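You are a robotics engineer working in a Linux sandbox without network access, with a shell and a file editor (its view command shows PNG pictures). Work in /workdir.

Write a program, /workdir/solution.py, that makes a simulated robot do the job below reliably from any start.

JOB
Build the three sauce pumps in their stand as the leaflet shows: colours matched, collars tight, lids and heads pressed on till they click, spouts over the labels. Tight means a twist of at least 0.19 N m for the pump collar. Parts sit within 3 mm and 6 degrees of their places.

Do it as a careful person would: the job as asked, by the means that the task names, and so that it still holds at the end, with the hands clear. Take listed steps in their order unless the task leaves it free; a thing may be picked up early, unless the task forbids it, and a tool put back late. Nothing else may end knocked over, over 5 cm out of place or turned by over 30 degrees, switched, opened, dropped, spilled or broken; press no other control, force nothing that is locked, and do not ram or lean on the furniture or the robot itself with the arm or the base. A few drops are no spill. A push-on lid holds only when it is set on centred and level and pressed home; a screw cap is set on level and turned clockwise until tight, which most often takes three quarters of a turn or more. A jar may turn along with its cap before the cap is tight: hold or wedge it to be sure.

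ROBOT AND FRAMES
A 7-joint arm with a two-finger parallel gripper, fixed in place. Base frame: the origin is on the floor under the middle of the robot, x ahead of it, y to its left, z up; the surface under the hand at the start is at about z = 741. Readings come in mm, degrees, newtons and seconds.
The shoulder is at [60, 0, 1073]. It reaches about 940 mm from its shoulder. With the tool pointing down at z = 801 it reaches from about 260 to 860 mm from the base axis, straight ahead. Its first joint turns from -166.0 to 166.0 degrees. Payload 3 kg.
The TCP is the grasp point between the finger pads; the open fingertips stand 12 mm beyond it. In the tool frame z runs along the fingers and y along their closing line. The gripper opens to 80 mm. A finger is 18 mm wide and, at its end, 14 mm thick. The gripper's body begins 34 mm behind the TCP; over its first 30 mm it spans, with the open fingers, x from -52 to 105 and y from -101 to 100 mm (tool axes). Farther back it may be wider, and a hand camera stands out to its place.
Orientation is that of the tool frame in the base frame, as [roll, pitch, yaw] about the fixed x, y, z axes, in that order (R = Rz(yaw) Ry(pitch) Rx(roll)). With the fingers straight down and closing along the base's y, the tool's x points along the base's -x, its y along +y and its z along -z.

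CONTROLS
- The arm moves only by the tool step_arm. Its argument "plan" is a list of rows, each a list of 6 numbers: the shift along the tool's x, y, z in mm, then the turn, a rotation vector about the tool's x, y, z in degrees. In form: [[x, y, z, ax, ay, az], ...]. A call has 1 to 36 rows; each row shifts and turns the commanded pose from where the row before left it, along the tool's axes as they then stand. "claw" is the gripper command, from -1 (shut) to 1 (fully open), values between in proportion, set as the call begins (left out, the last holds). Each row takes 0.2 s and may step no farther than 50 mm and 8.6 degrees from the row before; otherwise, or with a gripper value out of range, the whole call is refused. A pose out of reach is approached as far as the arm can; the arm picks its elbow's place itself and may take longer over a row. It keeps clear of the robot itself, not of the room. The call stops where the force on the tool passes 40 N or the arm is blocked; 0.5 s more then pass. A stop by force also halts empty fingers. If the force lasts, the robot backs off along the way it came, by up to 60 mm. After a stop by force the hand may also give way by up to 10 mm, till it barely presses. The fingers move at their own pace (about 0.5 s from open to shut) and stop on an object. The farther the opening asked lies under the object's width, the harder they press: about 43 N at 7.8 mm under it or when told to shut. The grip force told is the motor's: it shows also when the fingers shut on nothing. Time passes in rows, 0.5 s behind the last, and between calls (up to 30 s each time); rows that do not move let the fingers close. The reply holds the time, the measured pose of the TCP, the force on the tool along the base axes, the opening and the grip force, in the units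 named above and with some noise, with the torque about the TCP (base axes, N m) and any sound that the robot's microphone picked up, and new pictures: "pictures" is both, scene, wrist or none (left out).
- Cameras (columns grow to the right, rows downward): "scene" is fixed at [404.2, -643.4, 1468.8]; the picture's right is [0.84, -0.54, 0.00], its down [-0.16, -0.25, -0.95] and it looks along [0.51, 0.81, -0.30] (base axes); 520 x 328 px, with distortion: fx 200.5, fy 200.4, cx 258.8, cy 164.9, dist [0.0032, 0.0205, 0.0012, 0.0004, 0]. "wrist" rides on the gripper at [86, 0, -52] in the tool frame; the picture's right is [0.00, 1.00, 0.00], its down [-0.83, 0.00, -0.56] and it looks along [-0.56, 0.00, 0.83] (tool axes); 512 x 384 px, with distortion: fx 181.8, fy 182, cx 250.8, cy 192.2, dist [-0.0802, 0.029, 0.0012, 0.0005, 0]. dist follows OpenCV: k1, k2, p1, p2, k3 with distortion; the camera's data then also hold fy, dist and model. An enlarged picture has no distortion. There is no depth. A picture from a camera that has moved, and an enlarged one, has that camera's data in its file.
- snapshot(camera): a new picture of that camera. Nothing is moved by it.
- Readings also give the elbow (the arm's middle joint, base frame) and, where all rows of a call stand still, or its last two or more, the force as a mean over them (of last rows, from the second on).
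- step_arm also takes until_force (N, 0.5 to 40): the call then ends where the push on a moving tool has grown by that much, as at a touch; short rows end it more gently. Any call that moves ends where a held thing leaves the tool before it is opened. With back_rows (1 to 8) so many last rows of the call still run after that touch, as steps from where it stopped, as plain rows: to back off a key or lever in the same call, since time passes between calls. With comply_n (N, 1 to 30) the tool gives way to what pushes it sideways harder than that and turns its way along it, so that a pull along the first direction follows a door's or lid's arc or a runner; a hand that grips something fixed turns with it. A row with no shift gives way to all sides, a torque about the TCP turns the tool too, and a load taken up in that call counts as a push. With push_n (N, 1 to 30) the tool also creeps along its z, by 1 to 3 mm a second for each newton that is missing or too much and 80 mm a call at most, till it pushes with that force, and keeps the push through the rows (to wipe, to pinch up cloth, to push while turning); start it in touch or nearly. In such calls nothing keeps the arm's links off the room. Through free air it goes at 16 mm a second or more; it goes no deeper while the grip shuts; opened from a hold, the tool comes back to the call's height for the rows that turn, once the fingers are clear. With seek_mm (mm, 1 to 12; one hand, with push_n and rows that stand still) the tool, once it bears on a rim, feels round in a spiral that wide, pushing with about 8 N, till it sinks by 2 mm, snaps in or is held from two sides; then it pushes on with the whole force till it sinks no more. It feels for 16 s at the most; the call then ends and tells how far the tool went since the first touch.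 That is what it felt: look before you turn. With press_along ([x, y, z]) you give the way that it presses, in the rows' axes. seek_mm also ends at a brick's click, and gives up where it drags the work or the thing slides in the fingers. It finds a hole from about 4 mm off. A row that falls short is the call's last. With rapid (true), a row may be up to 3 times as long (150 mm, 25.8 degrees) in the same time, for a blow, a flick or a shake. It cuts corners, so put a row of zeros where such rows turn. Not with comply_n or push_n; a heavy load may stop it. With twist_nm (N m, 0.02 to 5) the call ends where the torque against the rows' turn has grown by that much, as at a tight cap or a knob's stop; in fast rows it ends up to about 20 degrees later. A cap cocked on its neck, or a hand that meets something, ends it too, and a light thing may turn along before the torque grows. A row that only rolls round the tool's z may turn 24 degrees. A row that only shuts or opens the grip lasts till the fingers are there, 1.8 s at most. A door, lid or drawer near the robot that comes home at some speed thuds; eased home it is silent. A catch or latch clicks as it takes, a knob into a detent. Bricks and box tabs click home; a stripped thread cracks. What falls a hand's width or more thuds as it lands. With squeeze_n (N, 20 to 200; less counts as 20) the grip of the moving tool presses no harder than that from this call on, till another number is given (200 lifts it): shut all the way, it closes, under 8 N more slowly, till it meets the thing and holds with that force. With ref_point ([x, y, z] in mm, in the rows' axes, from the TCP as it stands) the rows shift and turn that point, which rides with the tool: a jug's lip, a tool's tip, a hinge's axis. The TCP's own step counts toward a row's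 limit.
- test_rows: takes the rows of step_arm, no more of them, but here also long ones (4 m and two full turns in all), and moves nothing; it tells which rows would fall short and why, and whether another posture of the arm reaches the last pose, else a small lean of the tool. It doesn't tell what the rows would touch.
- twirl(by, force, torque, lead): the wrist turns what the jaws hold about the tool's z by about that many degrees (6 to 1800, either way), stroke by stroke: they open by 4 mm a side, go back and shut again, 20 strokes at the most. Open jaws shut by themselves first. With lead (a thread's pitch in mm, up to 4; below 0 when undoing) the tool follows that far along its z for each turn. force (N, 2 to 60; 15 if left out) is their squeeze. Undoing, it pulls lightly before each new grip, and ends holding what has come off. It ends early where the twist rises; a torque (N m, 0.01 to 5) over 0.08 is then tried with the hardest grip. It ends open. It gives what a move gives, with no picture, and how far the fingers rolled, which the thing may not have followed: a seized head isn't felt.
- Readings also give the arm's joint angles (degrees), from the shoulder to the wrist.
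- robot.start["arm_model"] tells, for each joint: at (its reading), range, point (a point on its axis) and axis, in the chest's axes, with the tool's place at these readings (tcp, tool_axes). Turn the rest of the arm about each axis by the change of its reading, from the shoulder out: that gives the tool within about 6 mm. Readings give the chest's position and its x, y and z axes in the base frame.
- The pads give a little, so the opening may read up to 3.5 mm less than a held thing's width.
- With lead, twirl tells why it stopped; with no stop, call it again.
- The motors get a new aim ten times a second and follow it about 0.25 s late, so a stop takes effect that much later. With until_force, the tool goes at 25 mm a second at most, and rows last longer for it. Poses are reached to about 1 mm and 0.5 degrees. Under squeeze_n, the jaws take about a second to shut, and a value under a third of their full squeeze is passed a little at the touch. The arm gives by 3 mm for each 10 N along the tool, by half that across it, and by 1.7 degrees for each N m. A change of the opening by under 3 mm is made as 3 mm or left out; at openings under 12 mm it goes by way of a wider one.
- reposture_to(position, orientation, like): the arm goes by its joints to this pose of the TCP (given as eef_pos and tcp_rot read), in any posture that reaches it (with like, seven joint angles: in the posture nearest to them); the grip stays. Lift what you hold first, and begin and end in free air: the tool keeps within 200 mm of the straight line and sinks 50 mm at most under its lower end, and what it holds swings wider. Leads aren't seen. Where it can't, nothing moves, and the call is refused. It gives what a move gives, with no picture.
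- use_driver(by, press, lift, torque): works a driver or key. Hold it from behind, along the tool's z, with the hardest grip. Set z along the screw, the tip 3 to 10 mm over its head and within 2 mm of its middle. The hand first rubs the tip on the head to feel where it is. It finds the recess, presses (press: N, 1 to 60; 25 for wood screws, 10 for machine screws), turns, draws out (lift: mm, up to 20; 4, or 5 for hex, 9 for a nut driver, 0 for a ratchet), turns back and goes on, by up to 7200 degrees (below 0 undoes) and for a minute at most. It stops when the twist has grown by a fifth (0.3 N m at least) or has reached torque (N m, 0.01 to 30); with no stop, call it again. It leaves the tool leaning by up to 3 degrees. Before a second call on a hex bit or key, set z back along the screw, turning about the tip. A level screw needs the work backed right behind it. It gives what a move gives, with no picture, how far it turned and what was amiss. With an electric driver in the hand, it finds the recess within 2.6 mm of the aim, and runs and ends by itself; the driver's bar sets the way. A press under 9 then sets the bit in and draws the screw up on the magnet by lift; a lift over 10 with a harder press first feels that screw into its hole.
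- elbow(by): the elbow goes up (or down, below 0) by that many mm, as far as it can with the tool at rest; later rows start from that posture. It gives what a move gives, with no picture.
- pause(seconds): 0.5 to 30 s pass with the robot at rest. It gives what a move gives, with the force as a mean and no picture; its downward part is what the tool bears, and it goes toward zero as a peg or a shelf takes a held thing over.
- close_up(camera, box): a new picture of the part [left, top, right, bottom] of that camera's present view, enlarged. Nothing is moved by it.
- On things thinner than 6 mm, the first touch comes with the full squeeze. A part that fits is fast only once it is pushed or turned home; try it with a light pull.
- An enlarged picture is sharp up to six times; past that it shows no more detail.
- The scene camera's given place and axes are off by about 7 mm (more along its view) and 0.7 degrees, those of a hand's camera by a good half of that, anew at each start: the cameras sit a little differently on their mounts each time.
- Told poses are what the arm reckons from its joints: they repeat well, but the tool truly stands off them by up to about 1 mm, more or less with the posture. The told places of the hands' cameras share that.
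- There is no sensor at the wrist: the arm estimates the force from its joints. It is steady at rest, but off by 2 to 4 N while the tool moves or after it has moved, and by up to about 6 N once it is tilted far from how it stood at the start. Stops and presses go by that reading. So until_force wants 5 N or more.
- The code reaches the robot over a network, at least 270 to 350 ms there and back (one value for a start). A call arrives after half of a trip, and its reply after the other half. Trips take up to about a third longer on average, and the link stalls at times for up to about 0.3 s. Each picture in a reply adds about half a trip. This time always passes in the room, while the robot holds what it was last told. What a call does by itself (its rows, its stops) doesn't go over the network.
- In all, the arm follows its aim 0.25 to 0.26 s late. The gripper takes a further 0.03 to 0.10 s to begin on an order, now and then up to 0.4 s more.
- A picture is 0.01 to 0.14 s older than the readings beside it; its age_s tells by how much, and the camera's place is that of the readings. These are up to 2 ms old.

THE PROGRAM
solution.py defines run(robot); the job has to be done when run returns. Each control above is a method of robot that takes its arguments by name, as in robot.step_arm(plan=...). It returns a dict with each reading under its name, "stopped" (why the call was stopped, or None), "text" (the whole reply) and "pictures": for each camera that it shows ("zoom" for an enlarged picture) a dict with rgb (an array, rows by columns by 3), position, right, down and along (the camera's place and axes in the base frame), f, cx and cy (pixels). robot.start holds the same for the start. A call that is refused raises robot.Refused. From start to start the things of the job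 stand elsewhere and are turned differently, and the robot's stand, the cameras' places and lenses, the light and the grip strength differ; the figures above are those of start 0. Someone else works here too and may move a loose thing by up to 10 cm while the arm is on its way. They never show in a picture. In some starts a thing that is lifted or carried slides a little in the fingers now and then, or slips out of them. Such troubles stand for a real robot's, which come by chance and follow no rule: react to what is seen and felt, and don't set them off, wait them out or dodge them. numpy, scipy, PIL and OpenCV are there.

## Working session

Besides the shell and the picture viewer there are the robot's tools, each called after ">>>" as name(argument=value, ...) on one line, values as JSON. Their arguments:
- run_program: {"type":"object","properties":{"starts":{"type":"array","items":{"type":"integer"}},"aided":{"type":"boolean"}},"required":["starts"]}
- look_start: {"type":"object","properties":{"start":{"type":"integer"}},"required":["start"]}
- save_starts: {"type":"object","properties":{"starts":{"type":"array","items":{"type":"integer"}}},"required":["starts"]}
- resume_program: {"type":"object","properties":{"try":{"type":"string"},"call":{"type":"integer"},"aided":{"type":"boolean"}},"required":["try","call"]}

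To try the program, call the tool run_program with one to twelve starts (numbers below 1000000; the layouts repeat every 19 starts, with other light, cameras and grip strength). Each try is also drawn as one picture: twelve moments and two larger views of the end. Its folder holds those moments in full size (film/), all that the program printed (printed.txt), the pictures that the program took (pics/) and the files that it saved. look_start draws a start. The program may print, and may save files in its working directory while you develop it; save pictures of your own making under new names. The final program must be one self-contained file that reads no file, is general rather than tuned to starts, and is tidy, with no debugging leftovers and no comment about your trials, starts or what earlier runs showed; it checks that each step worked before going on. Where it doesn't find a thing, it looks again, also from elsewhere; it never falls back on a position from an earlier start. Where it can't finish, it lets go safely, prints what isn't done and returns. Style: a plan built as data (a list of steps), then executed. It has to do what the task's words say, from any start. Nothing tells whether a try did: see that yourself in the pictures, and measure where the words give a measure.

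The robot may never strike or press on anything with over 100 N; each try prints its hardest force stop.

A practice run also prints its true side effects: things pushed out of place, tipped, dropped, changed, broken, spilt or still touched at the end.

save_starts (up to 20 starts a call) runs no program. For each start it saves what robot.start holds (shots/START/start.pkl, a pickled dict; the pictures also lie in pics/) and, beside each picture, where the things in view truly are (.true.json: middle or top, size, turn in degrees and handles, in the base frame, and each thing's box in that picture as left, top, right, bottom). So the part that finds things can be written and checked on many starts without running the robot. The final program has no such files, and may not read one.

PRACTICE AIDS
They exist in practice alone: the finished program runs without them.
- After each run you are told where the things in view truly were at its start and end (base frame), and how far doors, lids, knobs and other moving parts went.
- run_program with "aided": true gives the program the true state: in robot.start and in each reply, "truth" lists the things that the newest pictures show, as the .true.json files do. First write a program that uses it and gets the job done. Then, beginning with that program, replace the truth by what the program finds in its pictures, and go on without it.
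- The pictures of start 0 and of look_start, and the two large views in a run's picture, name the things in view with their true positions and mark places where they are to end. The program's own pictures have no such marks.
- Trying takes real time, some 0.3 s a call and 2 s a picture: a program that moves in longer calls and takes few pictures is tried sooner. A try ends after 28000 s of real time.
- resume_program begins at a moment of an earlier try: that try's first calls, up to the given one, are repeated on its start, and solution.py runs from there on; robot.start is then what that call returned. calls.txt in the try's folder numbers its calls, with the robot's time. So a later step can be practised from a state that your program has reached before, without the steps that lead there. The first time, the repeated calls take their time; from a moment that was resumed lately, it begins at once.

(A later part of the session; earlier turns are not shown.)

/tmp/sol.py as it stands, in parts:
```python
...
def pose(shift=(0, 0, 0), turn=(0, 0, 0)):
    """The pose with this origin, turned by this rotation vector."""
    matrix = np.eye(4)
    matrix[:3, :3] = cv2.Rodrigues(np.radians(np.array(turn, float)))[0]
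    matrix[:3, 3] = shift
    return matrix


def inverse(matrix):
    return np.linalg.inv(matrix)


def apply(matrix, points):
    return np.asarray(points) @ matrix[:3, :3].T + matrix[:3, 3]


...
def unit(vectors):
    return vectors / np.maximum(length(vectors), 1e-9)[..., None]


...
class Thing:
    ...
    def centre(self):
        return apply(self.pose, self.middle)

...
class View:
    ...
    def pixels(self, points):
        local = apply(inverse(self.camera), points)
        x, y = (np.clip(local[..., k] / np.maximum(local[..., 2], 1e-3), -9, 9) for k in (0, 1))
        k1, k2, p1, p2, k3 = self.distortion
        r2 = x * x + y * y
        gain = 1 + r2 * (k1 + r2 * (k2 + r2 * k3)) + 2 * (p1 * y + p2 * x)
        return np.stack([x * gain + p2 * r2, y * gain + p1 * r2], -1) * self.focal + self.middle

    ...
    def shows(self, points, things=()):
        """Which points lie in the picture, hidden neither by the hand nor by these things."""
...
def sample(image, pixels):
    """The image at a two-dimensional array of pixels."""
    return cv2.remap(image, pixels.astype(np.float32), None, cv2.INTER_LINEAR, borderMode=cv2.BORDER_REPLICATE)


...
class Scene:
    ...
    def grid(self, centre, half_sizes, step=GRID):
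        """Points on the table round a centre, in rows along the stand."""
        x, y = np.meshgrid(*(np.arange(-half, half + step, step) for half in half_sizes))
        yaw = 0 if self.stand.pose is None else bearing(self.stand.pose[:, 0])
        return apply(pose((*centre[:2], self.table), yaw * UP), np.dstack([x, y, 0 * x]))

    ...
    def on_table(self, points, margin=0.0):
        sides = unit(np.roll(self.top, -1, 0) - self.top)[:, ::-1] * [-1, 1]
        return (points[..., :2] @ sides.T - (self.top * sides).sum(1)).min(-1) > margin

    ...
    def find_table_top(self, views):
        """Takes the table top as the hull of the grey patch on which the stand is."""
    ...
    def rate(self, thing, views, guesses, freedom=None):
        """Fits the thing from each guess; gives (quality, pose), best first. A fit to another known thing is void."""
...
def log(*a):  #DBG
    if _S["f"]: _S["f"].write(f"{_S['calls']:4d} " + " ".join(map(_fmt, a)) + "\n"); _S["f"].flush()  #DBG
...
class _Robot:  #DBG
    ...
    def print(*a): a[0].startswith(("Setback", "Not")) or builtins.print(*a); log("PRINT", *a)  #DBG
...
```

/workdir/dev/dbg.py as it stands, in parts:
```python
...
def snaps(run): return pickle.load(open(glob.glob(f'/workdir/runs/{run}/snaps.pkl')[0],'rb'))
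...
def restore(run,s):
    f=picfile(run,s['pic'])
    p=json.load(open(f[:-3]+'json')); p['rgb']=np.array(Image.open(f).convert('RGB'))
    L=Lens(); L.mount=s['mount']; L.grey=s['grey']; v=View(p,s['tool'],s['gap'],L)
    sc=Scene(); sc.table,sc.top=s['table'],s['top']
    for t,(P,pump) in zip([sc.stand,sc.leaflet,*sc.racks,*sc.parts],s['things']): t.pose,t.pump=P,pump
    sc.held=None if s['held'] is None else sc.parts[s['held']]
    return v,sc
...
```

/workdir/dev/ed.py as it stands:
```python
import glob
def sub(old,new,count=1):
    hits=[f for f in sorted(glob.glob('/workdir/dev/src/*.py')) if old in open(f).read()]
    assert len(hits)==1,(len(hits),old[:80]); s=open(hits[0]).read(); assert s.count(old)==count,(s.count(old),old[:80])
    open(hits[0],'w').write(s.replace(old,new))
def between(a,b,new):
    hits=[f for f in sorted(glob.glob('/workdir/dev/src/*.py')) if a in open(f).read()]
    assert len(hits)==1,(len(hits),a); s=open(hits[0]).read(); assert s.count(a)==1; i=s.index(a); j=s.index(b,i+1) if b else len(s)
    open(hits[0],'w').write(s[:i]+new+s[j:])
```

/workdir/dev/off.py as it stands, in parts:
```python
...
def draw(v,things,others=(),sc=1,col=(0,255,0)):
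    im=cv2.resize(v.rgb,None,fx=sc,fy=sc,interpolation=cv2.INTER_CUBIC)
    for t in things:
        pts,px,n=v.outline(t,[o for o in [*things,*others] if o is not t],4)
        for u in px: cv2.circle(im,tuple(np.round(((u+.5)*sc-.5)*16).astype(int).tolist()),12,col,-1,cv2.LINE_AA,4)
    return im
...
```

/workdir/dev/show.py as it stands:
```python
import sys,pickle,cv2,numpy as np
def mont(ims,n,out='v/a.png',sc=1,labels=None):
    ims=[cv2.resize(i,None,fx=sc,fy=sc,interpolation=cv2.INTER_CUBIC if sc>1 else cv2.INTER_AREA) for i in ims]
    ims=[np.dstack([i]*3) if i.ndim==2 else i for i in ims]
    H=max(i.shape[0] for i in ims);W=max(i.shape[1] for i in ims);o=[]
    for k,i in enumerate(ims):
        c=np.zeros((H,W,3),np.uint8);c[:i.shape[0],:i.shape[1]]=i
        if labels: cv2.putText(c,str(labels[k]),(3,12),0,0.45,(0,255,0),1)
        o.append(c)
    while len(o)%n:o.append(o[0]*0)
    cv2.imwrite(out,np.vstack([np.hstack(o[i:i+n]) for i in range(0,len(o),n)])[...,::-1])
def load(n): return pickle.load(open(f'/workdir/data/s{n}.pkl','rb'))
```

View /workdir/runs/025_start101/film.png

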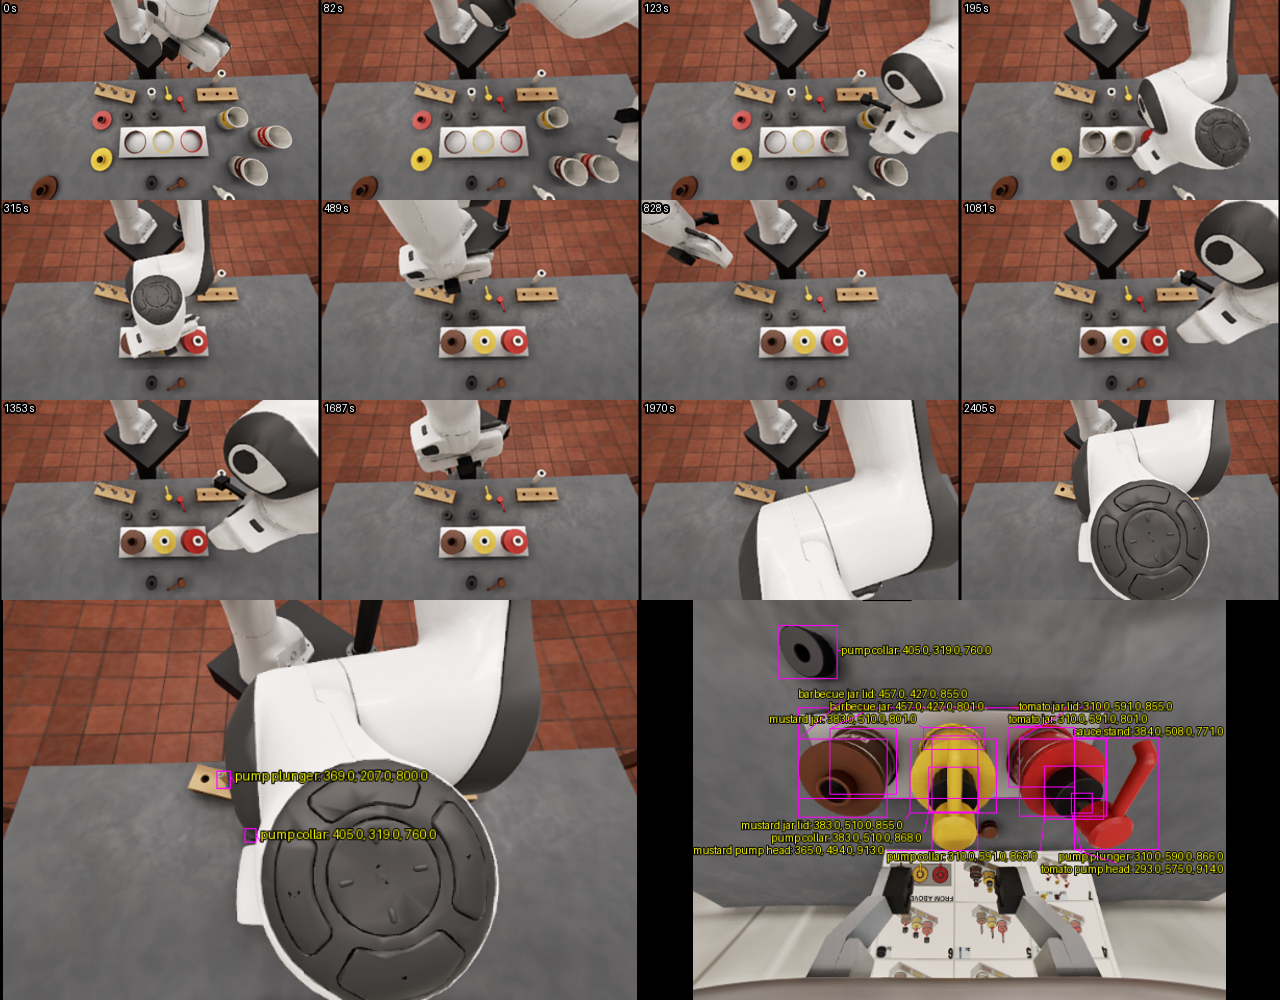

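```bash
cd /workdir/dev && cat src/40_search.py; head -12 ../runs/025_start101/log.txt; for d in ../runs/025_*; do grep survey $d/log.txt; done
```

```text
# ---------------------------------------------------------------- searching

# The level circles (radius, height) by which an upright thing is spotted.
RIMS = {
    "stand": [(43, 46), (39, 46)], "jar": [(38, 95), (35, 95)], "lid": [(41.4, 8), (12.5, 24)],
    "barrel": [(16, 112), (8.8, 112)], "collar": [(21, 24), (7.3, 25)], "head": [(15, 19)],
}
GRID = 2.0
SURE = 0.45


def roundness(views, grid, rims):
    """How well the pictures show these level circles round each point of a grid."""
    total, weight = 0.0, 0.05
    for radius, height in rims:
        cells = int(radius / GRID) + 3
        y, x = GRID * np.mgrid[-cells:cells + 1, -cells:cells + 1]
        ring = np.exp(-0.5 * (np.hypot(x, y) - radius) ** 2)
        ring = ring / ring.sum() * np.exp(2j * np.arctan2(y, x))
        points = grid + height * UP
        for view in views:
            steep = unit(view.eye - points[::6, ::6])[..., 2]
            trust = cv2.resize(view.shows(points[::6, ::6]) * (steep > 0.35) * steep ** 2, grid.shape[1::-1])
            flat = sample(view.smooth, view.pixels(points))
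            gx, gy = cv2.Sobel(flat, -1, 1, 0), cv2.Sobel(flat, -1, 0, 1)
            xx, xy, yy = ((one * other) @ np.ones(3, np.float32) for one, other in ((gx, gx), (gx, gy), (gy, gy)))
            norm = xx + yy + 50 ** 2
            total = total + trust * (cv2.filter2D((xx - yy) / norm, -1, ring.real)
                                     + cv2.filter2D(2 * xy / norm, -1, ring.imag))
            weight = weight + trust
    return total / weight


def likeness(thing, views, turn, places, budget=64, core=np.inf):
    """How well the colours suit the thing, turned so, at each of these places: its paints on its
    faces and not just beside them. Only faces within core of the vertical through its place count."""
    points, normals = apply(turn, thing.points), thing.normals @ turn[:3, :3].T
    usable = np.isin(thing.paints, list(PAINTS)) & (normals[:, 2] > -0.3) & (length(points[:, :2]) < core)
    usable &= ((thing.points - thing.middle * UP) * thing.normals).sum(1) > -4
    chosen = np.random.default_rng(0).permutation(np.flatnonzero(usable))[:budget]
    points, normals, paints = points[chosen], normals[chosen], thing.paints[chosen]
    total, weight = np.zeros(len(places)), np.full(len(places), 0.1)
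    for view in views if len(chosen) else ():
        centres = places + points.mean(0)
        sight = unit(view.eye - centres)
        seen = view.shows(centres) & (sight[:, 2] > 0.4)
        facing, spots = sight[seen] @ normals.T, places[seen, None] + points
        front, rim = np.clip(facing - 0.1, 0, 1), np.abs(facing) < 0.4
        inside = (front * view.painted(spots, paints)).sum(1) / (front.sum(1) + 1e-6)
        beside = (rim * view.painted(spots + 6 * normals, paints)).sum(1) / (rim.sum(1) + 1e-6)
        trust = sight[seen, 2] ** 2 * np.minimum(1, 10 * front.mean(1))
        total[seen] += trust * (inside - 0.7 * beside)
        weight[seen] += trust
    return total / weight


def peaks(places, scores, apart, count):
    """The indices of the best places that lie at least so far apart."""
    left, best = np.flatnonzero(scores > 0.1), []
    while len(left) and len(best) < count:
        best.append(left[np.argmax(scores[left])])
        left = left[length((places[left] - places[best[-1]])[:, :2]) >= apart]
    return best


def best_turns(thing, views, places):
    """For each place, the turn about the vertical that suits the colours best, and how well."""
    angles = np.arange(0, 360, min(10, 300 / thing.radius))
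    table = np.array([likeness(thing, views, pose(turn=angle * UP), places) for angle in angles])
    return angles[table.argmax(0)], table.max(0)


def guesses_by_rim(thing, views, places, round_scores, count):
    """Likely poses of an upright thing, from the roundness at these places and from its colours."""
    order = np.argsort(-round_scores)[:6000]
    order = order[peaks(places[order], round_scores[order], 8, 150)]
    places = places[order]
    core = RIMS[thing.kind][0][0] + 1
    scores = round_scores[order] * (0.4 + likeness(thing, views, np.eye(4), places, core=core))
    places = places[peaks(places, scores, 12, count)]
    angles = best_turns(thing, views, places)[0] if len(thing.solids) > 1 else 0 * places[:, 0]
    return [pose(place, angle * UP) for place, angle in zip(places, angles)]


def guesses_by_paint(thing, views, places, count):
    """Likely poses of an upright thing, from its colours alone."""
    for budget, keep in ((8, 3000), (48, 400)):
        places = places[np.argsort(-likeness(thing, views, np.eye(4), places, budget, 28))[:keep]]
    angles, scores = best_turns(thing, views, places)
    return [pose(places[index], angles[index] * UP) for index in peaks(places, scores, 12, count)]


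def guesses_lying(thing, views, others, places, count):
    """Likely poses of a thing that may lie in any way, its painted piece at one of these places in space."""
    paints = [paint for paint in PAINTS if paint in thing.paints]
    core = RIMS.get(thing.kind, [[9]])[0][0] + 1
    piece = thing.points[np.isin(thing.paints, paints) & (length(thing.points[:, :2]) < core)]
    middle, halves = piece.mean(0), np.ptp(piece, axis=0)[1:] / 2
    radius, ring = length(halves), np.array([heading(angle) for angle in range(0, 360, 45)])
    bare = [view.without(others) for view in views]
    places = places[sum(view.shows(places) * (view.painted(places[:, None], paints).any(1) - 0.4) for view in bare) > 0.7]
    alone, weight = 0.0, 0.3
    for view in bare:
        inner, outer = (view.painted((places[:, None] + size * ring)[:, :, None], paints).any(2).mean(1)
                        for size in (0.7 * halves.min(), radius + 5))
        alone, weight = alone + view.shows(places) * inner * (1 - outer), weight + view.shows(places)
    spins = range(0, 360, 30 if thing.kind == "head" else 360)
    guesses, alone = [], alone / weight
    for blob in peaks(places, alone, radius + 10, count):
        near = np.flatnonzero(length(places - places[blob]) < 0.6 * radius + 8)
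        near = places[near[np.argsort(-alone[near])[:int(15 * radius)]]]
        for tilt in range(0, 181, 30):
            angles = np.linspace(0, 360, 1 + int(radius * np.sin(np.radians(tilt))), endpoint=False)
            turns = [pose(turn=tilt * heading(angle)) @ pose(turn=spin * UP) @ pose(-middle)
                     for angle in angles for spin in spins]
            table = np.array([likeness(thing, views, turn, near, 32) for turn in turns])
            best = np.argsort(-table.max(1))[:8 if tilt == 90 else 3]
            guesses += [pose(near[table[index].argmax()]) @ turns[index] for index in best]
    return guesses


def coloured(thing, views, others):
    """How fully, from 0 to 1, a thing shows each of its paints in the view that shows that paint best."""
    points, normals = thing.shell(), thing.normals @ thing.pose[:3, :3].T
    shares = {paint: 0.0 for paint in PAINTS if paint in thing.paints}
    for view in views:
        seen = np.isin(thing.paints, list(shares)) & ((unit(view.eye - points) * normals).sum(1) > 0.2)
        seen[seen] = view.shows(points[seen], [thing, *others])
        hits = view.painted(points[seen], thing.paints[seen])
        for paint in shares:
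            own = hits[thing.paints[seen] == paint]
            shares[paint] = max(shares[paint], (own.sum() + 0.4) / (len(own) + 2))
    return min(1.0, min(shares.values()) / {"jar": 0.55, "plunger": 0.3}.get(thing.kind, 0.9))


def match(thing, views, freedom, others, reach=6.0, axes=np.eye(3)):
    """Fits a thing to the nearest views and tells, from 0 to 1, how well it suits them."""
    centre = thing.centre()
    ends = apply(thing.pose, thing.middle * [[1, 1, 0], [1, 1, 1], [1, 1, 2]])
    near = sorted((view for view in views if view.shows(ends).any()), key=lambda view: length(view.eye - centre))
    return fit(thing, near[:3], freedom, others, reach, axes) * coloured(thing, near[:5], others)


def free_on_table(thing):
    """How far a thing that rests on the table may be off, along and about the base axes."""
    spins = len(thing.solids) > 1 or isinstance(thing.solids[0], Block) or 30 < tilt_of(thing.pose) < 170
    return 5, 5, 0, 0, 0, 8 * spins


class Scene:
    """What is known of the table and the things on it."""

    def __init__(self):
        self.stand, self.leaflet = Thing("stand"), Thing("leaflet")
        self.racks = [Thing("rack"), Thing("rack")]
        self.parts = [Thing(kind, sauce if kind in ("jar", "lid", "head") else None)
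                      for kind in ("jar", "lid", "barrel", "plunger", "collar", "head") for sauce in SAUCES]
        self.table = None
        self.top = None

    def others(self, *left_out):
        things = [self.stand, self.leaflet, *self.racks, *self.parts]
        return [thing for thing in things if thing.pose is not None and thing not in left_out]

    def fitted(self, kind, sauce):
        """The thing of this kind that is in this sauce's pump, or None."""
        if kind == "stand":
            return self.stand
        return next((part for part in self.parts if part.kind == kind and part.pump == sauce), None)

    def grid(self, centre, half_sizes, step=GRID):
        """Points on the table round a centre, in rows along the stand."""
        x, y = np.meshgrid(*(np.arange(-half, half + step, step) for half in half_sizes))
        yaw = 0 if self.stand.pose is None else bearing(self.stand.pose[:, 0])
        return apply(pose((*centre[:2], self.table), yaw * UP), np.dstack([x, y, 0 * x]))

    def whole_table(self, step=GRID):
        return self.grid(self.stand.centre(), (640, 480), step)

    def on_table(self, points, margin=0.0):
        sides = unit(np.roll(self.top, -1, 0) - self.top)[:, ::-1] * [-1, 1]
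        return (points[..., :2] @ sides.T - (self.top * sides).sum(1)).min(-1) > margin

    def find_stand(self, view):
        """Looks for the stand's middle ring in one view, at any height near the table's usual one."""
        self.table, self.stand.pose, found = TABLE_ABOUT, None, []
        grid = self.grid(view.tool[:3, 3], (380, 380))
        for rise in np.arange(-24, 25, 8):
            scores = roundness([view], grid + rise * UP, RIMS["stand"]).ravel()
            for guess in guesses_by_rim(self.stand, [view], (grid + rise * UP).reshape(-1, 3), scores, 2):
                self.stand.pose = guess
                quality = match(self.stand, [view], (8, 8, 8, 0, 0, 3), ())
                rings = apply(self.stand.pose, lattice([-RING_PITCH, 0, RING_PITCH], [0], [47]))
                found.append((quality * view.shows(rings).mean(), self.stand.pose))
        quality, best = max(found, key=lambda entry: entry[0], default=(0, None))
        self.stand.pose = best if quality > SURE else None
        return quality > SURE

    def find_table_top(self, views):
        """Takes the table top as the hull of the grey patch on which the stand is."""
        grid = self.grid(self.stand.centre(), (800, 600), 8)
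        grey = sum(view.shows(grid) * (view.painted(grid[..., None, :], ["table"])[..., 0] - 0.6) for view in views)
        grey = cv2.morphologyEx(np.uint8(grey > 0), cv2.MORPH_OPEN, np.ones((3, 3)))
        _, labels, stats, _ = cv2.connectedComponentsWithStats(grey)
        beside = np.unique(labels[(length(grid - self.stand.centre()) < 270) & (grey > 0)])
        patch = np.isin(labels, beside[stats[beside, cv2.CC_STAT_AREA] > 40])
        self.top = cv2.convexHull(np.float32(grid[patch if patch.any() else labels == 0][:, :2]))[:, 0]

    def find_leaflet(self, views):
        """Looks near the stand for the white board's foot and sides."""
        board = self.leaflet.solids[0]
        foot, sides = np.linspace(-200, 200, 16), np.linspace(10, 120, 5)
        inner = apply(board.at, np.vstack([lattice(foot, [7], [0]), lattice([-203, 203], sides, [0])]))
        outer = np.vstack([lattice(foot, [-8], [0]), apply(board.at, lattice([-221, 221], sides, [0]))])
        places = self.grid(self.stand.centre(), (300, 400), 8).reshape(-1, 3)
        places = places[length(places[:, :2]) > length(self.stand.centre()[:2])]
        edge = sum(view.painted(places[:, None] + lattice([-12, 12], [-12, 12], [0]), ["white"]).std(1)
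                   * view.shows(places) for view in views)
        places, found = places[np.argsort(-edge)[:600]], []
        for angle in bearing(self.stand.centre()) - 90 + np.arange(-60, 61, 2):
            inside, outside = (places[:, None] + apply(pose(turn=angle * UP), points) for points in (inner, outer))
            scores = sum(view.shows(places) * (1.0 * view.painted(inside, ["white"])
                                               - view.painted(outside, ["white"])).mean(1) for view in views)
            found.append((scores.max(), pose(places[scores.argmax()], angle * UP)))
        self.leaflet.pose = max(found, key=lambda entry: entry[0])[1]
        if fit(self.leaflet, views, (8, 8, 0, 0, 0, 2), reach=10) < 0.4:
            self.leaflet.pose = None

    def guesses(self, thing, views, grid, rims, count):
        """Poses worth trying for a thing that stands upright somewhere on the grid."""
        free = self.on_table(grid, -80) & self.vacant(thing, grid) & (length(grid[..., :2]) < 1020)
        if thing.kind in RIMS:
            guesses = guesses_by_rim(thing, views, grid[free], rims[free], count)
        else:
            guesses = guesses_by_paint(thing, views, grid[::2, ::2][free[::2, ::2]], count)
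        if thing.kind in ("plunger", "barrel"):
            guesses += [hole for hole in self.holes() if length(grid - hole[:3, 3]).min() < 10]
        return guesses

    def holes(self):
        return [rack.pose @ pose((x, 0, 5.5)) for rack in self.racks if rack.pose is not None for x in (-60, 0, 60)]

    def vacant(self, thing, places):
        """Which of the places have no other thing on them; a place in a rack's hole is a little raised."""
        sunk = places[..., 2].min() > self.table + 3
        points = self.cloud(self.others(thing, *(self.racks if sunk else ())), self.stand.centre(), 2000)
        tree = cKDTree(points[:, :2])
        room = 5 if thing.kind in ("barrel", "plunger") else 14
        return tree.query(places[..., :2], distance_upper_bound=room)[0] > room

    @staticmethod
    def cloud(things, centre, radius):
        """The surface points of these things within a radius."""
        points = [thing.shell() for thing in things if length(thing.centre() - centre) < radius + thing.radius]
        points = np.concatenate(points + [np.zeros((0, 3))])
        return points[length(points - centre) < radius]

    def rate(self, thing, views, guesses, freedom=None):
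        """Fits the thing from each guess; gives (quality, pose), best first. A fit to another known thing is void."""
        trial, others, rated = copy.copy(thing), self.others(thing), []
        reach = 16 if thing.kind == "rack" else 9 if freedom else 6
        twins = [other.centre() for other in others if other.kind == thing.kind]
        for trial.pose in guesses:
            quality = match(trial, views, freedom or free_on_table(trial), others, reach)
            rated.append((quality * all(length(trial.centre() - twin) > 15 for twin in twins), trial.pose))
        return sorted(rated, key=lambda entry: -entry[0])

    def guesses_fallen(self, thing, views, grid, count):
        """Poses worth trying for a thing that lies on the grid or leans on another thing there."""
        places = (grid[self.on_table(grid, -30)][:, None] + np.outer(np.arange(8, 50, 5), UP)).reshape(-1, 3)
        return guesses_lying(thing, views, self.others(thing), places, count)

    def find(self, things, views, grid):
        """Looks on the grid for these things, standing upright; returns those that it found."""
        found, rims, rated = [], {}, {}
        for thing in things:
            if thing.kind in RIMS and thing.kind not in rims:
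                rims[thing.kind] = roundness(views, grid, RIMS[thing.kind])
            if str(thing) not in rated or thing.kind == "rack":
                count = 3 + 4 * sum(str(other) == str(thing) for other in things)
                rated[str(thing)] = self.rate(thing, views, self.guesses(thing, views, grid, rims.get(thing.kind), count))
            quality, best = next((entry for entry in rated[str(thing)] if self.vacant(thing, entry[1][:3, 3])),
                                 (0, None))
            thing.quality = quality  #DBG
            thing.rated = rated[str(thing)]  #DBG
            if quality > SURE:
                thing.pose = best
                found.append(thing)
        return found


   5    > elbow ['out of reach, approached as far as the arm can: row 1'] 80.00
  40 calibrated 0.98 [1.4 -3.9 -0.1] [0.11 0.03 0.21] [383.6 507.6 747.5] -47.64
  40 survey r94 r72 j86 j88 j88 l81 l78 l92 b95 b90 b56 p87 p85 p76 c97 c93 c91 h82 h95 h93 True
  40 STEP install tomato jar tomato
  40 grasp 4.75 22.58 1 [797.1 89.6 829.5 187.5 0.0 -0.0]
  42 doubt tomato jar [100.9 801.4 747.5] [185.1 856.3 747.5] 0.98
  42 doubt barrel [108.0 716.6 747.5] [108.0 716.6 747.5] 0.17
  42 grasp 19.16 18.73 1 [830.1 81.3 829.5 -79.6 2.2 -11.8]
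  43    > elbow ['out of reach, approached as far as the arm can: row 1'] 80.00
  46 doubt barrel [108.0 716.6 747.5] [108.0 716.6 747.5] 0.11
  47 confirm True [185.1 856.3 747.5] [0.02 -0.02] 0.00
  49 confirm True [185.2 856.2 747.5] [0.13 -0.13] 0.00
  40 survey r94 r72 j86 j88 j88 l81 l78 l92 b95 b90 b56 p87 p85 p76 c97 c93 c91 h82 h95 h93 True
  48 survey r96 r95 j89 j90 j59 l82 l70 l86 b97 b91 b79 p93 p84 p69 c99 c94 c90 h69 h82 h70 True
  51 survey r100 r94 j85 j88 j87 l81 l79 l88 b98 b95 b87 p90 p90 p88 c99 c95 c93 h90 h81 h82 True
  39 survey r97 r96 j93 j81 j79 l83 l69 l87 b91 b89 b87 p88 p87 p81 c100 c97 c87 h90 h93 h76 True
  41 survey r93 r90 j84 j87 j89 l82 l74 l87 b94 b90 b88 p83 p80 p53 c97 c96 c93 h87 h90 h80 True
  39 survey r100 r99 j85 j90 j87 l85 l72 l88 b98 b92 b81 p83 p80 p79 c95 c89 c86 h86 h87 h89 True
  46 survey r100 r98 j81 j87 j91 l82 l72 l87 b90 b90 b86 p85 p81 p76 c98 c93 c93 h82 h91 h80 True
  42 survey r100 r96 j77 j70 j80 l68 l65 l82 b94 b92 b61 p79 p76 p76 c98 c83 c75 h75 h83 h82 True
  44 survey r99 r97 j86 j77 j88 l83 l76 l85 b94 b92 b92 p84 p83 p82 c98 c98 c92 h69 h79 h72 True
  46 survey r85 r80 j82 j81 j75 l81 l67 l87 b94 b92 b72 p88 p87 p82 c99 c98 c95 h81 h82 h84 True
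```

```bash
cd /workdir/dev && cat off.py dbg.py t25.py | cut -c1-220; cat src/30_view.py
```

```text
import sys,glob,pickle,json
sys.path.insert(0,'/workdir/dev')
from show import mont,load
src=''.join(open(f).read() for f in sorted(glob.glob('/workdir/dev/src/*.py')))
open('/tmp/sol.py','w').write(src); sys.path.insert(0,'/tmp')
from sol import *
import sol
np.set_printoptions(precision=2,suppress=True,linewidth=170)
def tool(p):
    T=np.eye(4);T[:3,:3]=p['R'];T[:3,3]=p['p'];return T
def views(P,mount,gap=80):
    out=[]; L=Lens(); L.mount=mount
    for p in P:
        v=View(p,tool(p),p.get('gap',gap),L); v.tag=p['tag']; v.truth=p.get('truth'); out.append(v)
    return out
def truths(P):
    out=[]
    for p in P:
        for t in p.get('truth') or []:
            if not any(o['name']==t['name'] and np.linalg.norm(np.subtract(o['centre'],t['centre']))<8 for o in out): out.append(t)
    return out
def thing_of(t):
    w=t['name'].split(); kind=w[-1]; sauce=w[0] if w[0] in SAUCES else None
    T=pose((*t['centre'][:2],t['foot_top_z'][0]),(0,0,t['yaw']))
    if kind=='head': T=T@pose((0,23,0))
    return Thing(kind,sauce,T)
def draw(v,things,others=(),sc=1,col=(0,255,0)):
    im=cv2.resize(v.rgb,None,fx=sc,fy=sc,interpolation=cv2.INTER_CUBIC)
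    for t in things:
        pts,px,n=v.outline(t,[o for o in [*things,*others] if o is not t],4)
        for u in px: cv2.circle(im,tuple(np.round(((u+.5)*sc-.5)*16).astype(int).tolist()),12,col,-1,cv2.LINE_AA,4)
    return im
def scene(n):
    sc=Scene(); sc.table,sc.top,L=pickle.load(open(f'/workdir/data/scene{n}.pkl','rb'))
    for t,(k,s,p) in zip([sc.stand,sc.leaflet,*sc.racks,*sc.parts],L): t.pose=p
    return sc
from off import *
from PIL import Image
def snaps(run): return pickle.load(open(glob.glob(f'/workdir/runs/{run}/snaps.pkl')[0],'rb'))
def picfile(run,n):
    calls=[int(l.split()[0]) for l in open(f'/workdir/runs/{run}/calls.txt') if l.split()[3] in ('snapshot','close_up')]
    fs=sorted((g for g in glob.glob(f'/workdir/runs/{run}/pics/*.png') if '/000_' not in g),key=lambda g:int(g.split('/')[-1].split('_')[0]))
    return fs[calls.index(n)]
def restore(run,s):
    f=picfile(run,s['pic'])
    p=json.load(open(f[:-3]+'json')); p['rgb']=np.array(Image.open(f).convert('RGB'))
    L=Lens(); L.mount=s['mount']; L.grey=s['grey']; v=View(p,s['tool'],s['gap'],L)
    sc=Scene(); sc.table,sc.top=s['table'],s['top']
    for t,(P,pump) in zip([sc.stand,sc.leaflet,*sc.racks,*sc.parts],s['things']): t.pose,t.pump=P,pump
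    sc.held=None if s['held'] is None else sc.parts[s['held']]
    return v,sc
def at(run,n):
    S=snaps(run); n=max(s['pic'] for s in S if s['pic']<=n); return restore(run,[s for s in S if s['pic']==n][-1])
if __name__=='__main__':
    ims=[]
    for a in sys.argv[1:]:
        if '_' in a: run=a; continue
        v,sc=at(run,abs(int(a))); im=draw(v,[t for t in sc.others() if t.kind!='leaflet'] if int(a)>0 else [],sc=1.25)
        cv2.putText(im,f'{run} {a}',(4,16),0,.55,(0,255,255),2); ims.append(im)
    k=min(3,len(ims))
    while len(ims)%k: ims.append(ims[0]*0)
    cv2.imwrite('/workdir/v/a.png',np.vstack([np.hstack(ims[i:i+k]) for i in range(0,len(ims),k)])[...,::-1])
from dbg import *
import time
def wide(run,a,b):
    calls=[int(l.split()[0]) for l in open(f'/workdir/runs/{run}/calls.txt') if l.split()[3]=='snapshot']
    S=snaps(run); R=[restore(run,next(s for s in S if s['pic']==n)) for n in calls if a<=n<=b]
    return [v for v,_ in R],R[-1][1]
CASES=[('023_start2',507,513,'plunger',(480,148)),('023_start2',237,249,'barrel',(317,438)),('023_start2',250,262,'barrel',None),('023_start17',196,204,'barrel',(-19,658)),('023_start6',54,64,'jar',(102,799)),('023_start
if __name__=='__main__':
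  for run,a,b,kind,place in CASES:
    V,sc=wide(run,a,b); part=next(p for p in sc.parts if p.kind==kind and p.pose is None); t0=time.time()
    grid=sc.grid(place,(240,240),5) if place else sc.whole_table(6)
    G=sc.guesses_fallen(part,V,grid,5 if place else 8); t1=time.time()
    R=sc.rate(part,V,G,(6,6,6,12,12,12))
    print(run,kind,len(V),len(G),f"{t1-t0:.1f}s {time.time()-t1:.1f}s",'blobs',*[apply(g,part.middle).round().astype(int) for g in G[::22]])
    print('    ',*[f"{q:.2f}{apply(P,part.middle).round().astype(int)}t{tilt_of(P):.0f}" for q,P in R[:5]])
# ---------------------------------------------------------------- pictures

# Ranges of hue, saturation and brightness, with the table top taken as a grey of brightness 1.
PAINTS = {
    "tomato": ((-15, 7), (0.3, 1), (0.35, 9)),
    "mustard": ((37, 65), (0.38, 1), (0.6, 9)),
    "barbecue": ((8, 28), (0.2, 1), (0.15, 1.5)),
    "wood": ((26, 42), (0.3, 0.85), (0.45, 9)),
    "blue": ((190, 270), (0.14, 1), (0.25, 9)),
    "white": ((-90, 270), (0, 0.27), (1.2, 9)),
    "black": ((-90, 270), (0, 0.4), (0, 0.85)),
    "table": ((-90, 270), (0, 0.12), (0.65, 1.3)),
}


def camera_of(picture):
    camera = pose(picture["position"])
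    camera[:3, :3] = Rotation.from_matrix(np.array([picture[axis] for axis in ("right", "down", "along")]).T).as_matrix()
    return camera


class Lens:
    """What all pictures of a run share: the camera's error on its mount and the table's colour."""

    def __init__(self):
        self.mount, self.grey = np.eye(4), None


class View:
    """A picture of the wrist camera, with the hand as it stood then."""

    def __init__(self, picture, tool, gap, lens):
        self.tool, self.gap, self.lens = tool, gap, lens
        self.told = camera_of(picture)
        self.focal = np.array([picture["f"], picture.get("fy", picture["f"])])
        self.middle = np.array([picture["cx"], picture["cy"]])
        self.distortion = np.array(picture.get("dist", np.zeros(5)), float)
        self.rgb = np.asarray(picture["rgb"])
        self.size = np.array(self.rgb.shape[1::-1])
        self.smooth = cv2.GaussianBlur(self.rgb.astype(np.float32), (0, 0), 0.8)
        if lens.grey is None:
            colours = self.smooth[:self.size[1] * 3 // 5].reshape(-1, 3)
            top = colours.max(1)
            dull = colours[(colours.min(1) > 0.68 * top) & (top > 45) & (top < 165)]
            lens.grey = np.median(dull if len(dull) else colours, 0)
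        hsv = cv2.cvtColor(self.smooth / lens.grey.astype(np.float32), cv2.COLOR_RGB2HSV)
        hsv[..., 0] = wrap(hsv[..., 0] - 90) + 90
        self.paints = sum(cv2.inRange(hsv, *zip(*ranges)) & (1 << bit) for bit, ranges in enumerate(PAINTS.values()))

    @property
    def camera(self):
        return self.told @ self.lens.mount

    @property
    def eye(self):
        return self.camera[:3, 3]

    def pixels(self, points):
        local = apply(inverse(self.camera), points)
        x, y = (np.clip(local[..., k] / np.maximum(local[..., 2], 1e-3), -9, 9) for k in (0, 1))
        k1, k2, p1, p2, k3 = self.distortion
        r2 = x * x + y * y
        gain = 1 + r2 * (k1 + r2 * (k2 + r2 * k3)) + 2 * (p1 * y + p2 * x)
        return np.stack([x * gain + p2 * r2, y * gain + p1 * r2], -1) * self.focal + self.middle

    def scale(self, point):
        """Pixels for each mm at this point."""
        return self.focal[0] / max(apply(inverse(self.camera), point)[2], 30)

    def shows(self, points, things=()):
        """Which points lie in the picture, hidden neither by the hand nor by these things."""
        seen = (np.abs(self.pixels(points) - (self.size - 1) / 2) < self.size / 2 - 4).all(-1)
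        back = inverse(self.tool)
        local, eye = apply(back, points), apply(back, self.eye)
        for low, high in hand_boxes(self.gap)[:5]:
            seen &= ~Block(low, high).hides(local, eye)
        for thing in things:
            seen[seen] = ~thing.hides(points[seen], self.eye)
        return seen

    def painted(self, points, paints):
        """Whether the picture shows these paints at these points."""
        bits = np.array([1 << list(PAINTS).index(paint) for paint in paints], np.uint8)
        pixels = np.clip(np.rint(self.pixels(points)), 0, self.size - 1).astype(int)
        return (self.paints[pixels[..., 1], pixels[..., 0]] & bits) > 0

    def without(self, things):
        """This view with no paint where these things are."""
        view = copy.copy(self)
        view.paints = self.paints.copy()
        for thing in things:
            points = thing.shell()
            pixels = self.pixels(points[self.shows(points)]).astype(np.int32)
            if len(pixels):
                for thickness in (cv2.FILLED, 5):
                    cv2.drawContours(view.paints, [cv2.convexHull(pixels)], 0, 0, thickness)
        return view

    def outline(self, thing, others, spacing):
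        """The visible edge points of a thing, with their pixels and the normals there."""
        points, tangents = thing.edges(self.eye, spacing / self.scale(thing.centre()))
        seen = self.shows(points, [thing, *others])
        points, pixels = points[seen], self.pixels(points[seen])
        along = unit(self.pixels(points + 0.01 * tangents[seen]) - pixels)
        return points, pixels, along[:, ::-1] * [1, -1]


def sample(image, pixels):
    """The image at a two-dimensional array of pixels."""
    return cv2.remap(image, pixels.astype(np.float32), None, cv2.INTER_LINEAR, borderMode=cv2.BORDER_REPLICATE)


def crossings(view, pixels, normals, reach):
    """Where edges cross the normal of each pixel: their offsets, and their strengths from 0 to 1."""
    steps = np.arange(-reach - 2.0, reach + 2.5)
    line = pixels[:, None] + steps[:, None] * normals[:, None]
    aside = normals[:, None, ::-1] * [1.5, -1.5]
    colour = sum(sample(view.smooth, line + side * aside) for side in (-1, 0, 1)) / 3
    change = length(colour[:, 2:] - colour[:, :-2])
    left, mid, right = change[:, :-2], change[:, 1:-1], change[:, 2:]
    peak = (mid > left) & (mid >= right)
    offsets = steps[2:-2] + peak * 0.5 * (right - left) / np.maximum(2 * mid - left - right, 1e-6)
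    sharp = np.maximum(mid - 5, 0)
    return offsets, peak * sharp / (sharp + 20)


def fit(thing, views, freedom, others=(), reach=4.0, axes=np.eye(3), mount_freedom=(0,) * 6):
    """Moves a thing so that its outline lies on the edges within reach (mm) in the views.

    freedom tells how far it may be off along and about the axes; mount_freedom tells the same
    for the camera on its mount. Returns the share of the outline that lies on edges.
    """
    prior = np.array([*freedom, *mount_freedom], float)
    moved = np.zeros(12)
    for share in (1.0, 0.4, 0.0):
        centre, lines = thing.centre(), []
        for view in views:
            points, pixels, normals = view.outline(thing, others, 4)
            if len(points) < 8:
                continue
            span = int(np.clip(max(share * reach, 0.7) * view.scale(centre), 3, 40))
            pull = np.stack([((view.pixels(points + 0.01 * axis) - pixels) * normals).sum(1) * 100
                             for axis in np.eye(3)], 1)
            back = -view.camera[:3, :3]
            slopes = np.hstack([pull @ axes, np.radians(np.cross(points - centre, pull)) @ axes,
                                pull @ back, np.radians(np.cross(points - view.eye, pull)) @ back])
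            near = max(1.2, 0.35 * view.scale(centre))
            lines.append((slopes * prior, span, near, *crossings(view, pixels, normals, span)))
        if not lines:
            return 0.0
        step = np.zeros(12)
        for narrow in np.linspace(0, 1, 8):
            matrix, push, hits = np.eye(12), -moved, []
            for slopes, span, near, offsets, strengths in lines:
                width = (0.6 * span) ** (1 - narrow) * max(0.9, 0.15 * span) ** narrow
                miss = offsets - (slopes @ step)[:, None]
                votes = strengths * np.exp(-0.5 * (miss / width) ** 2)
                weights = 0.5 / (votes.sum(1) + 0.15) / width ** 2
                matrix = matrix + slopes.T @ (slopes * (weights * votes.sum(1))[:, None])
                push = push + slopes.T @ (weights * (votes * offsets).sum(1))
                hits.append(np.minimum(1, 4 * strengths * (np.abs(miss) < near)).max(1))
            step = np.linalg.solve(matrix, push)
        moved += step
        step *= prior
        thing.pose = pose(axes @ step[:3]) @ turned_about(centre, axes @ step[3:6]) @ thing.pose
        views[0].lens.mount = views[0].lens.mount @ pose(step[6:9], step[9:])
    hits = np.concatenate(hits)
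    return hits.sum() / max(25, len(hits))
```

```bash
cd /workdir/dev && cat > t26.py <<'EOF'
from t25 import *
def survey_views(run):
    n=int(next(l for l in open(f'/workdir/runs/{run}/log.txt') if 'survey' in l).split()[0])
    calls=[int(l.split()[0]) for l in open(f'/workdir/runs/{run}/calls.txt') if l.split()[3]=='snapshot']
    S=snaps(run); after=next(s for s in S if s['pic']>n)
    V=[restore(run,dict(next(s for s in S if s['pic']==c),mount=after['mount']))[0] for c in calls if 1<c<=n][-10:]
    for v in V: v.lens=V[0].lens
    return V,restore(run,after)[1]
if __name__=='__main__':
    V,sc=survey_views('025_start101'); b=[p for p in sc.parts if p.kind=='barrel'][2]
    print(sc.top, sc.on_table(np.array([31,512,0.]),-80), [r.pose[:3,3] for r in sc.racks])
    print([(round(q,2),P[:3,3]) for q,P in sc.rate(b,V,[pose((31,512,sc.table)),b.pose])])
    t=copy.copy(b); t.pose=pose((31,512,sc.table))
    ims=[draw(v,[t,b,*sc.racks]) for v in V[:9]]
    cv2.imwrite('/workdir/v/a.png',np.vstack([np.hstack(ims[i:i+3]) for i in range(0,9,3)])[...,::-1])
EOF
python3 t26.py
```

```text
[[1162.55  330.18]
 [1119.95  388.77]
 [ 986.74  570.45]
 [ 954.39  605.92]
 [ 905.88  659.11]
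 [ 347.36  950.98]
 [ 170.89  930.79]
 [ 153.15  914.61]
 [ 146.2   886.62]
 [ 146.91  778.99]
 [ 156.32  614.34]
 [ 218.6   367.97]
 [ 274.25  223.83]
 [ 285.03  212.01]
 [ 328.68  176.03]
 [ 447.09  164.91]
 [ 888.38  155.93]
 [ 905.59  160.8 ]
 [ 922.8   165.67]
 [1085.19  248.8 ]
 [1126.05  275.23]
 [1137.87  286.01]
 [1155.6   302.19]
 [1162.03  318.88]] False [array([368.61, 206.45, 747.49]), array([ 88.76, 536.04, 747.49])]
[(np.float32(0.91), array([ 32.07, 510.97, 747.49])), (np.float64(0.45), array([111.33, 716.18, 747.49]))]
```

View /workdir/v/a.png

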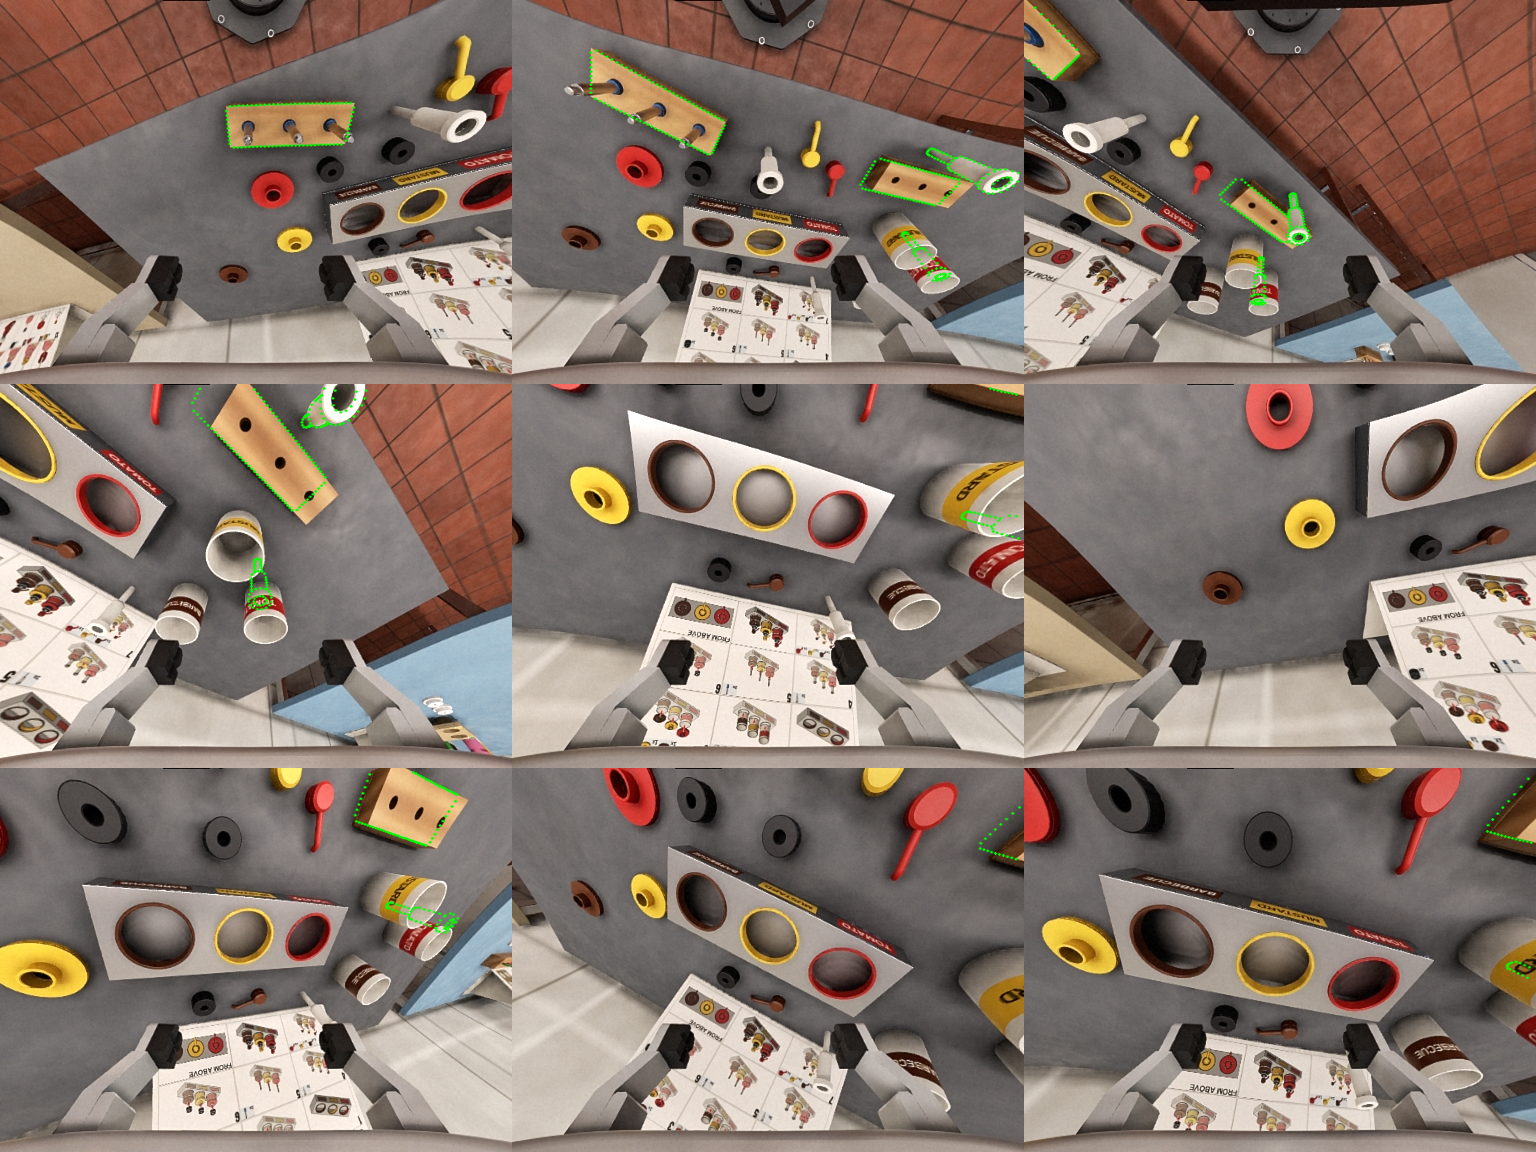

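```bash
cd /workdir/dev && cat > t27.py <<'EOF'
from t26 import *
import os
runs=[os.path.basename(d) for d in sorted(glob.glob('/workdir/runs/025_*'))]+['024_start0','024_start13']
ims=[]
for run in runs:
    V,sc=survey_views(run); grid=sc.grid(sc.stand.centre(),(800,600),4)
    W=[v.shows(grid)*unit(v.eye-grid)[...,2]**8 for v in V[:6]]
    im=sum(w[...,None]*sample(v.smooth,v.pixels(grid)) for w,v in zip(W,V))/(sum(W)[...,None]+1e-9)
    im=np.ascontiguousarray(im.astype(np.uint8))
    def poly(top,col):
        P=apply(inverse(sc.stand.pose),np.c_[top,0*top[:,0]])[:,:2]
        cv2.polylines(im,[((P+[800,600])/4).astype(np.int32)],True,col,1)
    poly(sc.top,(0,255,0))
    if len(sys.argv)>1:
        sc.find_table_top(V); poly(sc.top,(0,255,255))
    cv2.putText(im,run+str(V[0].lens.grey.round()),(4,16),0,.45,(0,255,255),1); ims.append(im)
cv2.imwrite('/workdir/v/a.png',np.vstack([np.hstack(ims[i:i+4]) for i in range(0,12,4)])[...,::-1])
EOF
cat > p.py <<'EOF'
from ed import *
sub('"table": ((-90, 270), (0, 0.12), (0.65, 1.3))','"table": ((-90, 270), (0, 0.17), (0.4, 1.3))')
EOF
python3 p.py; python3 t27.py 1
```

```text
(no output)
```

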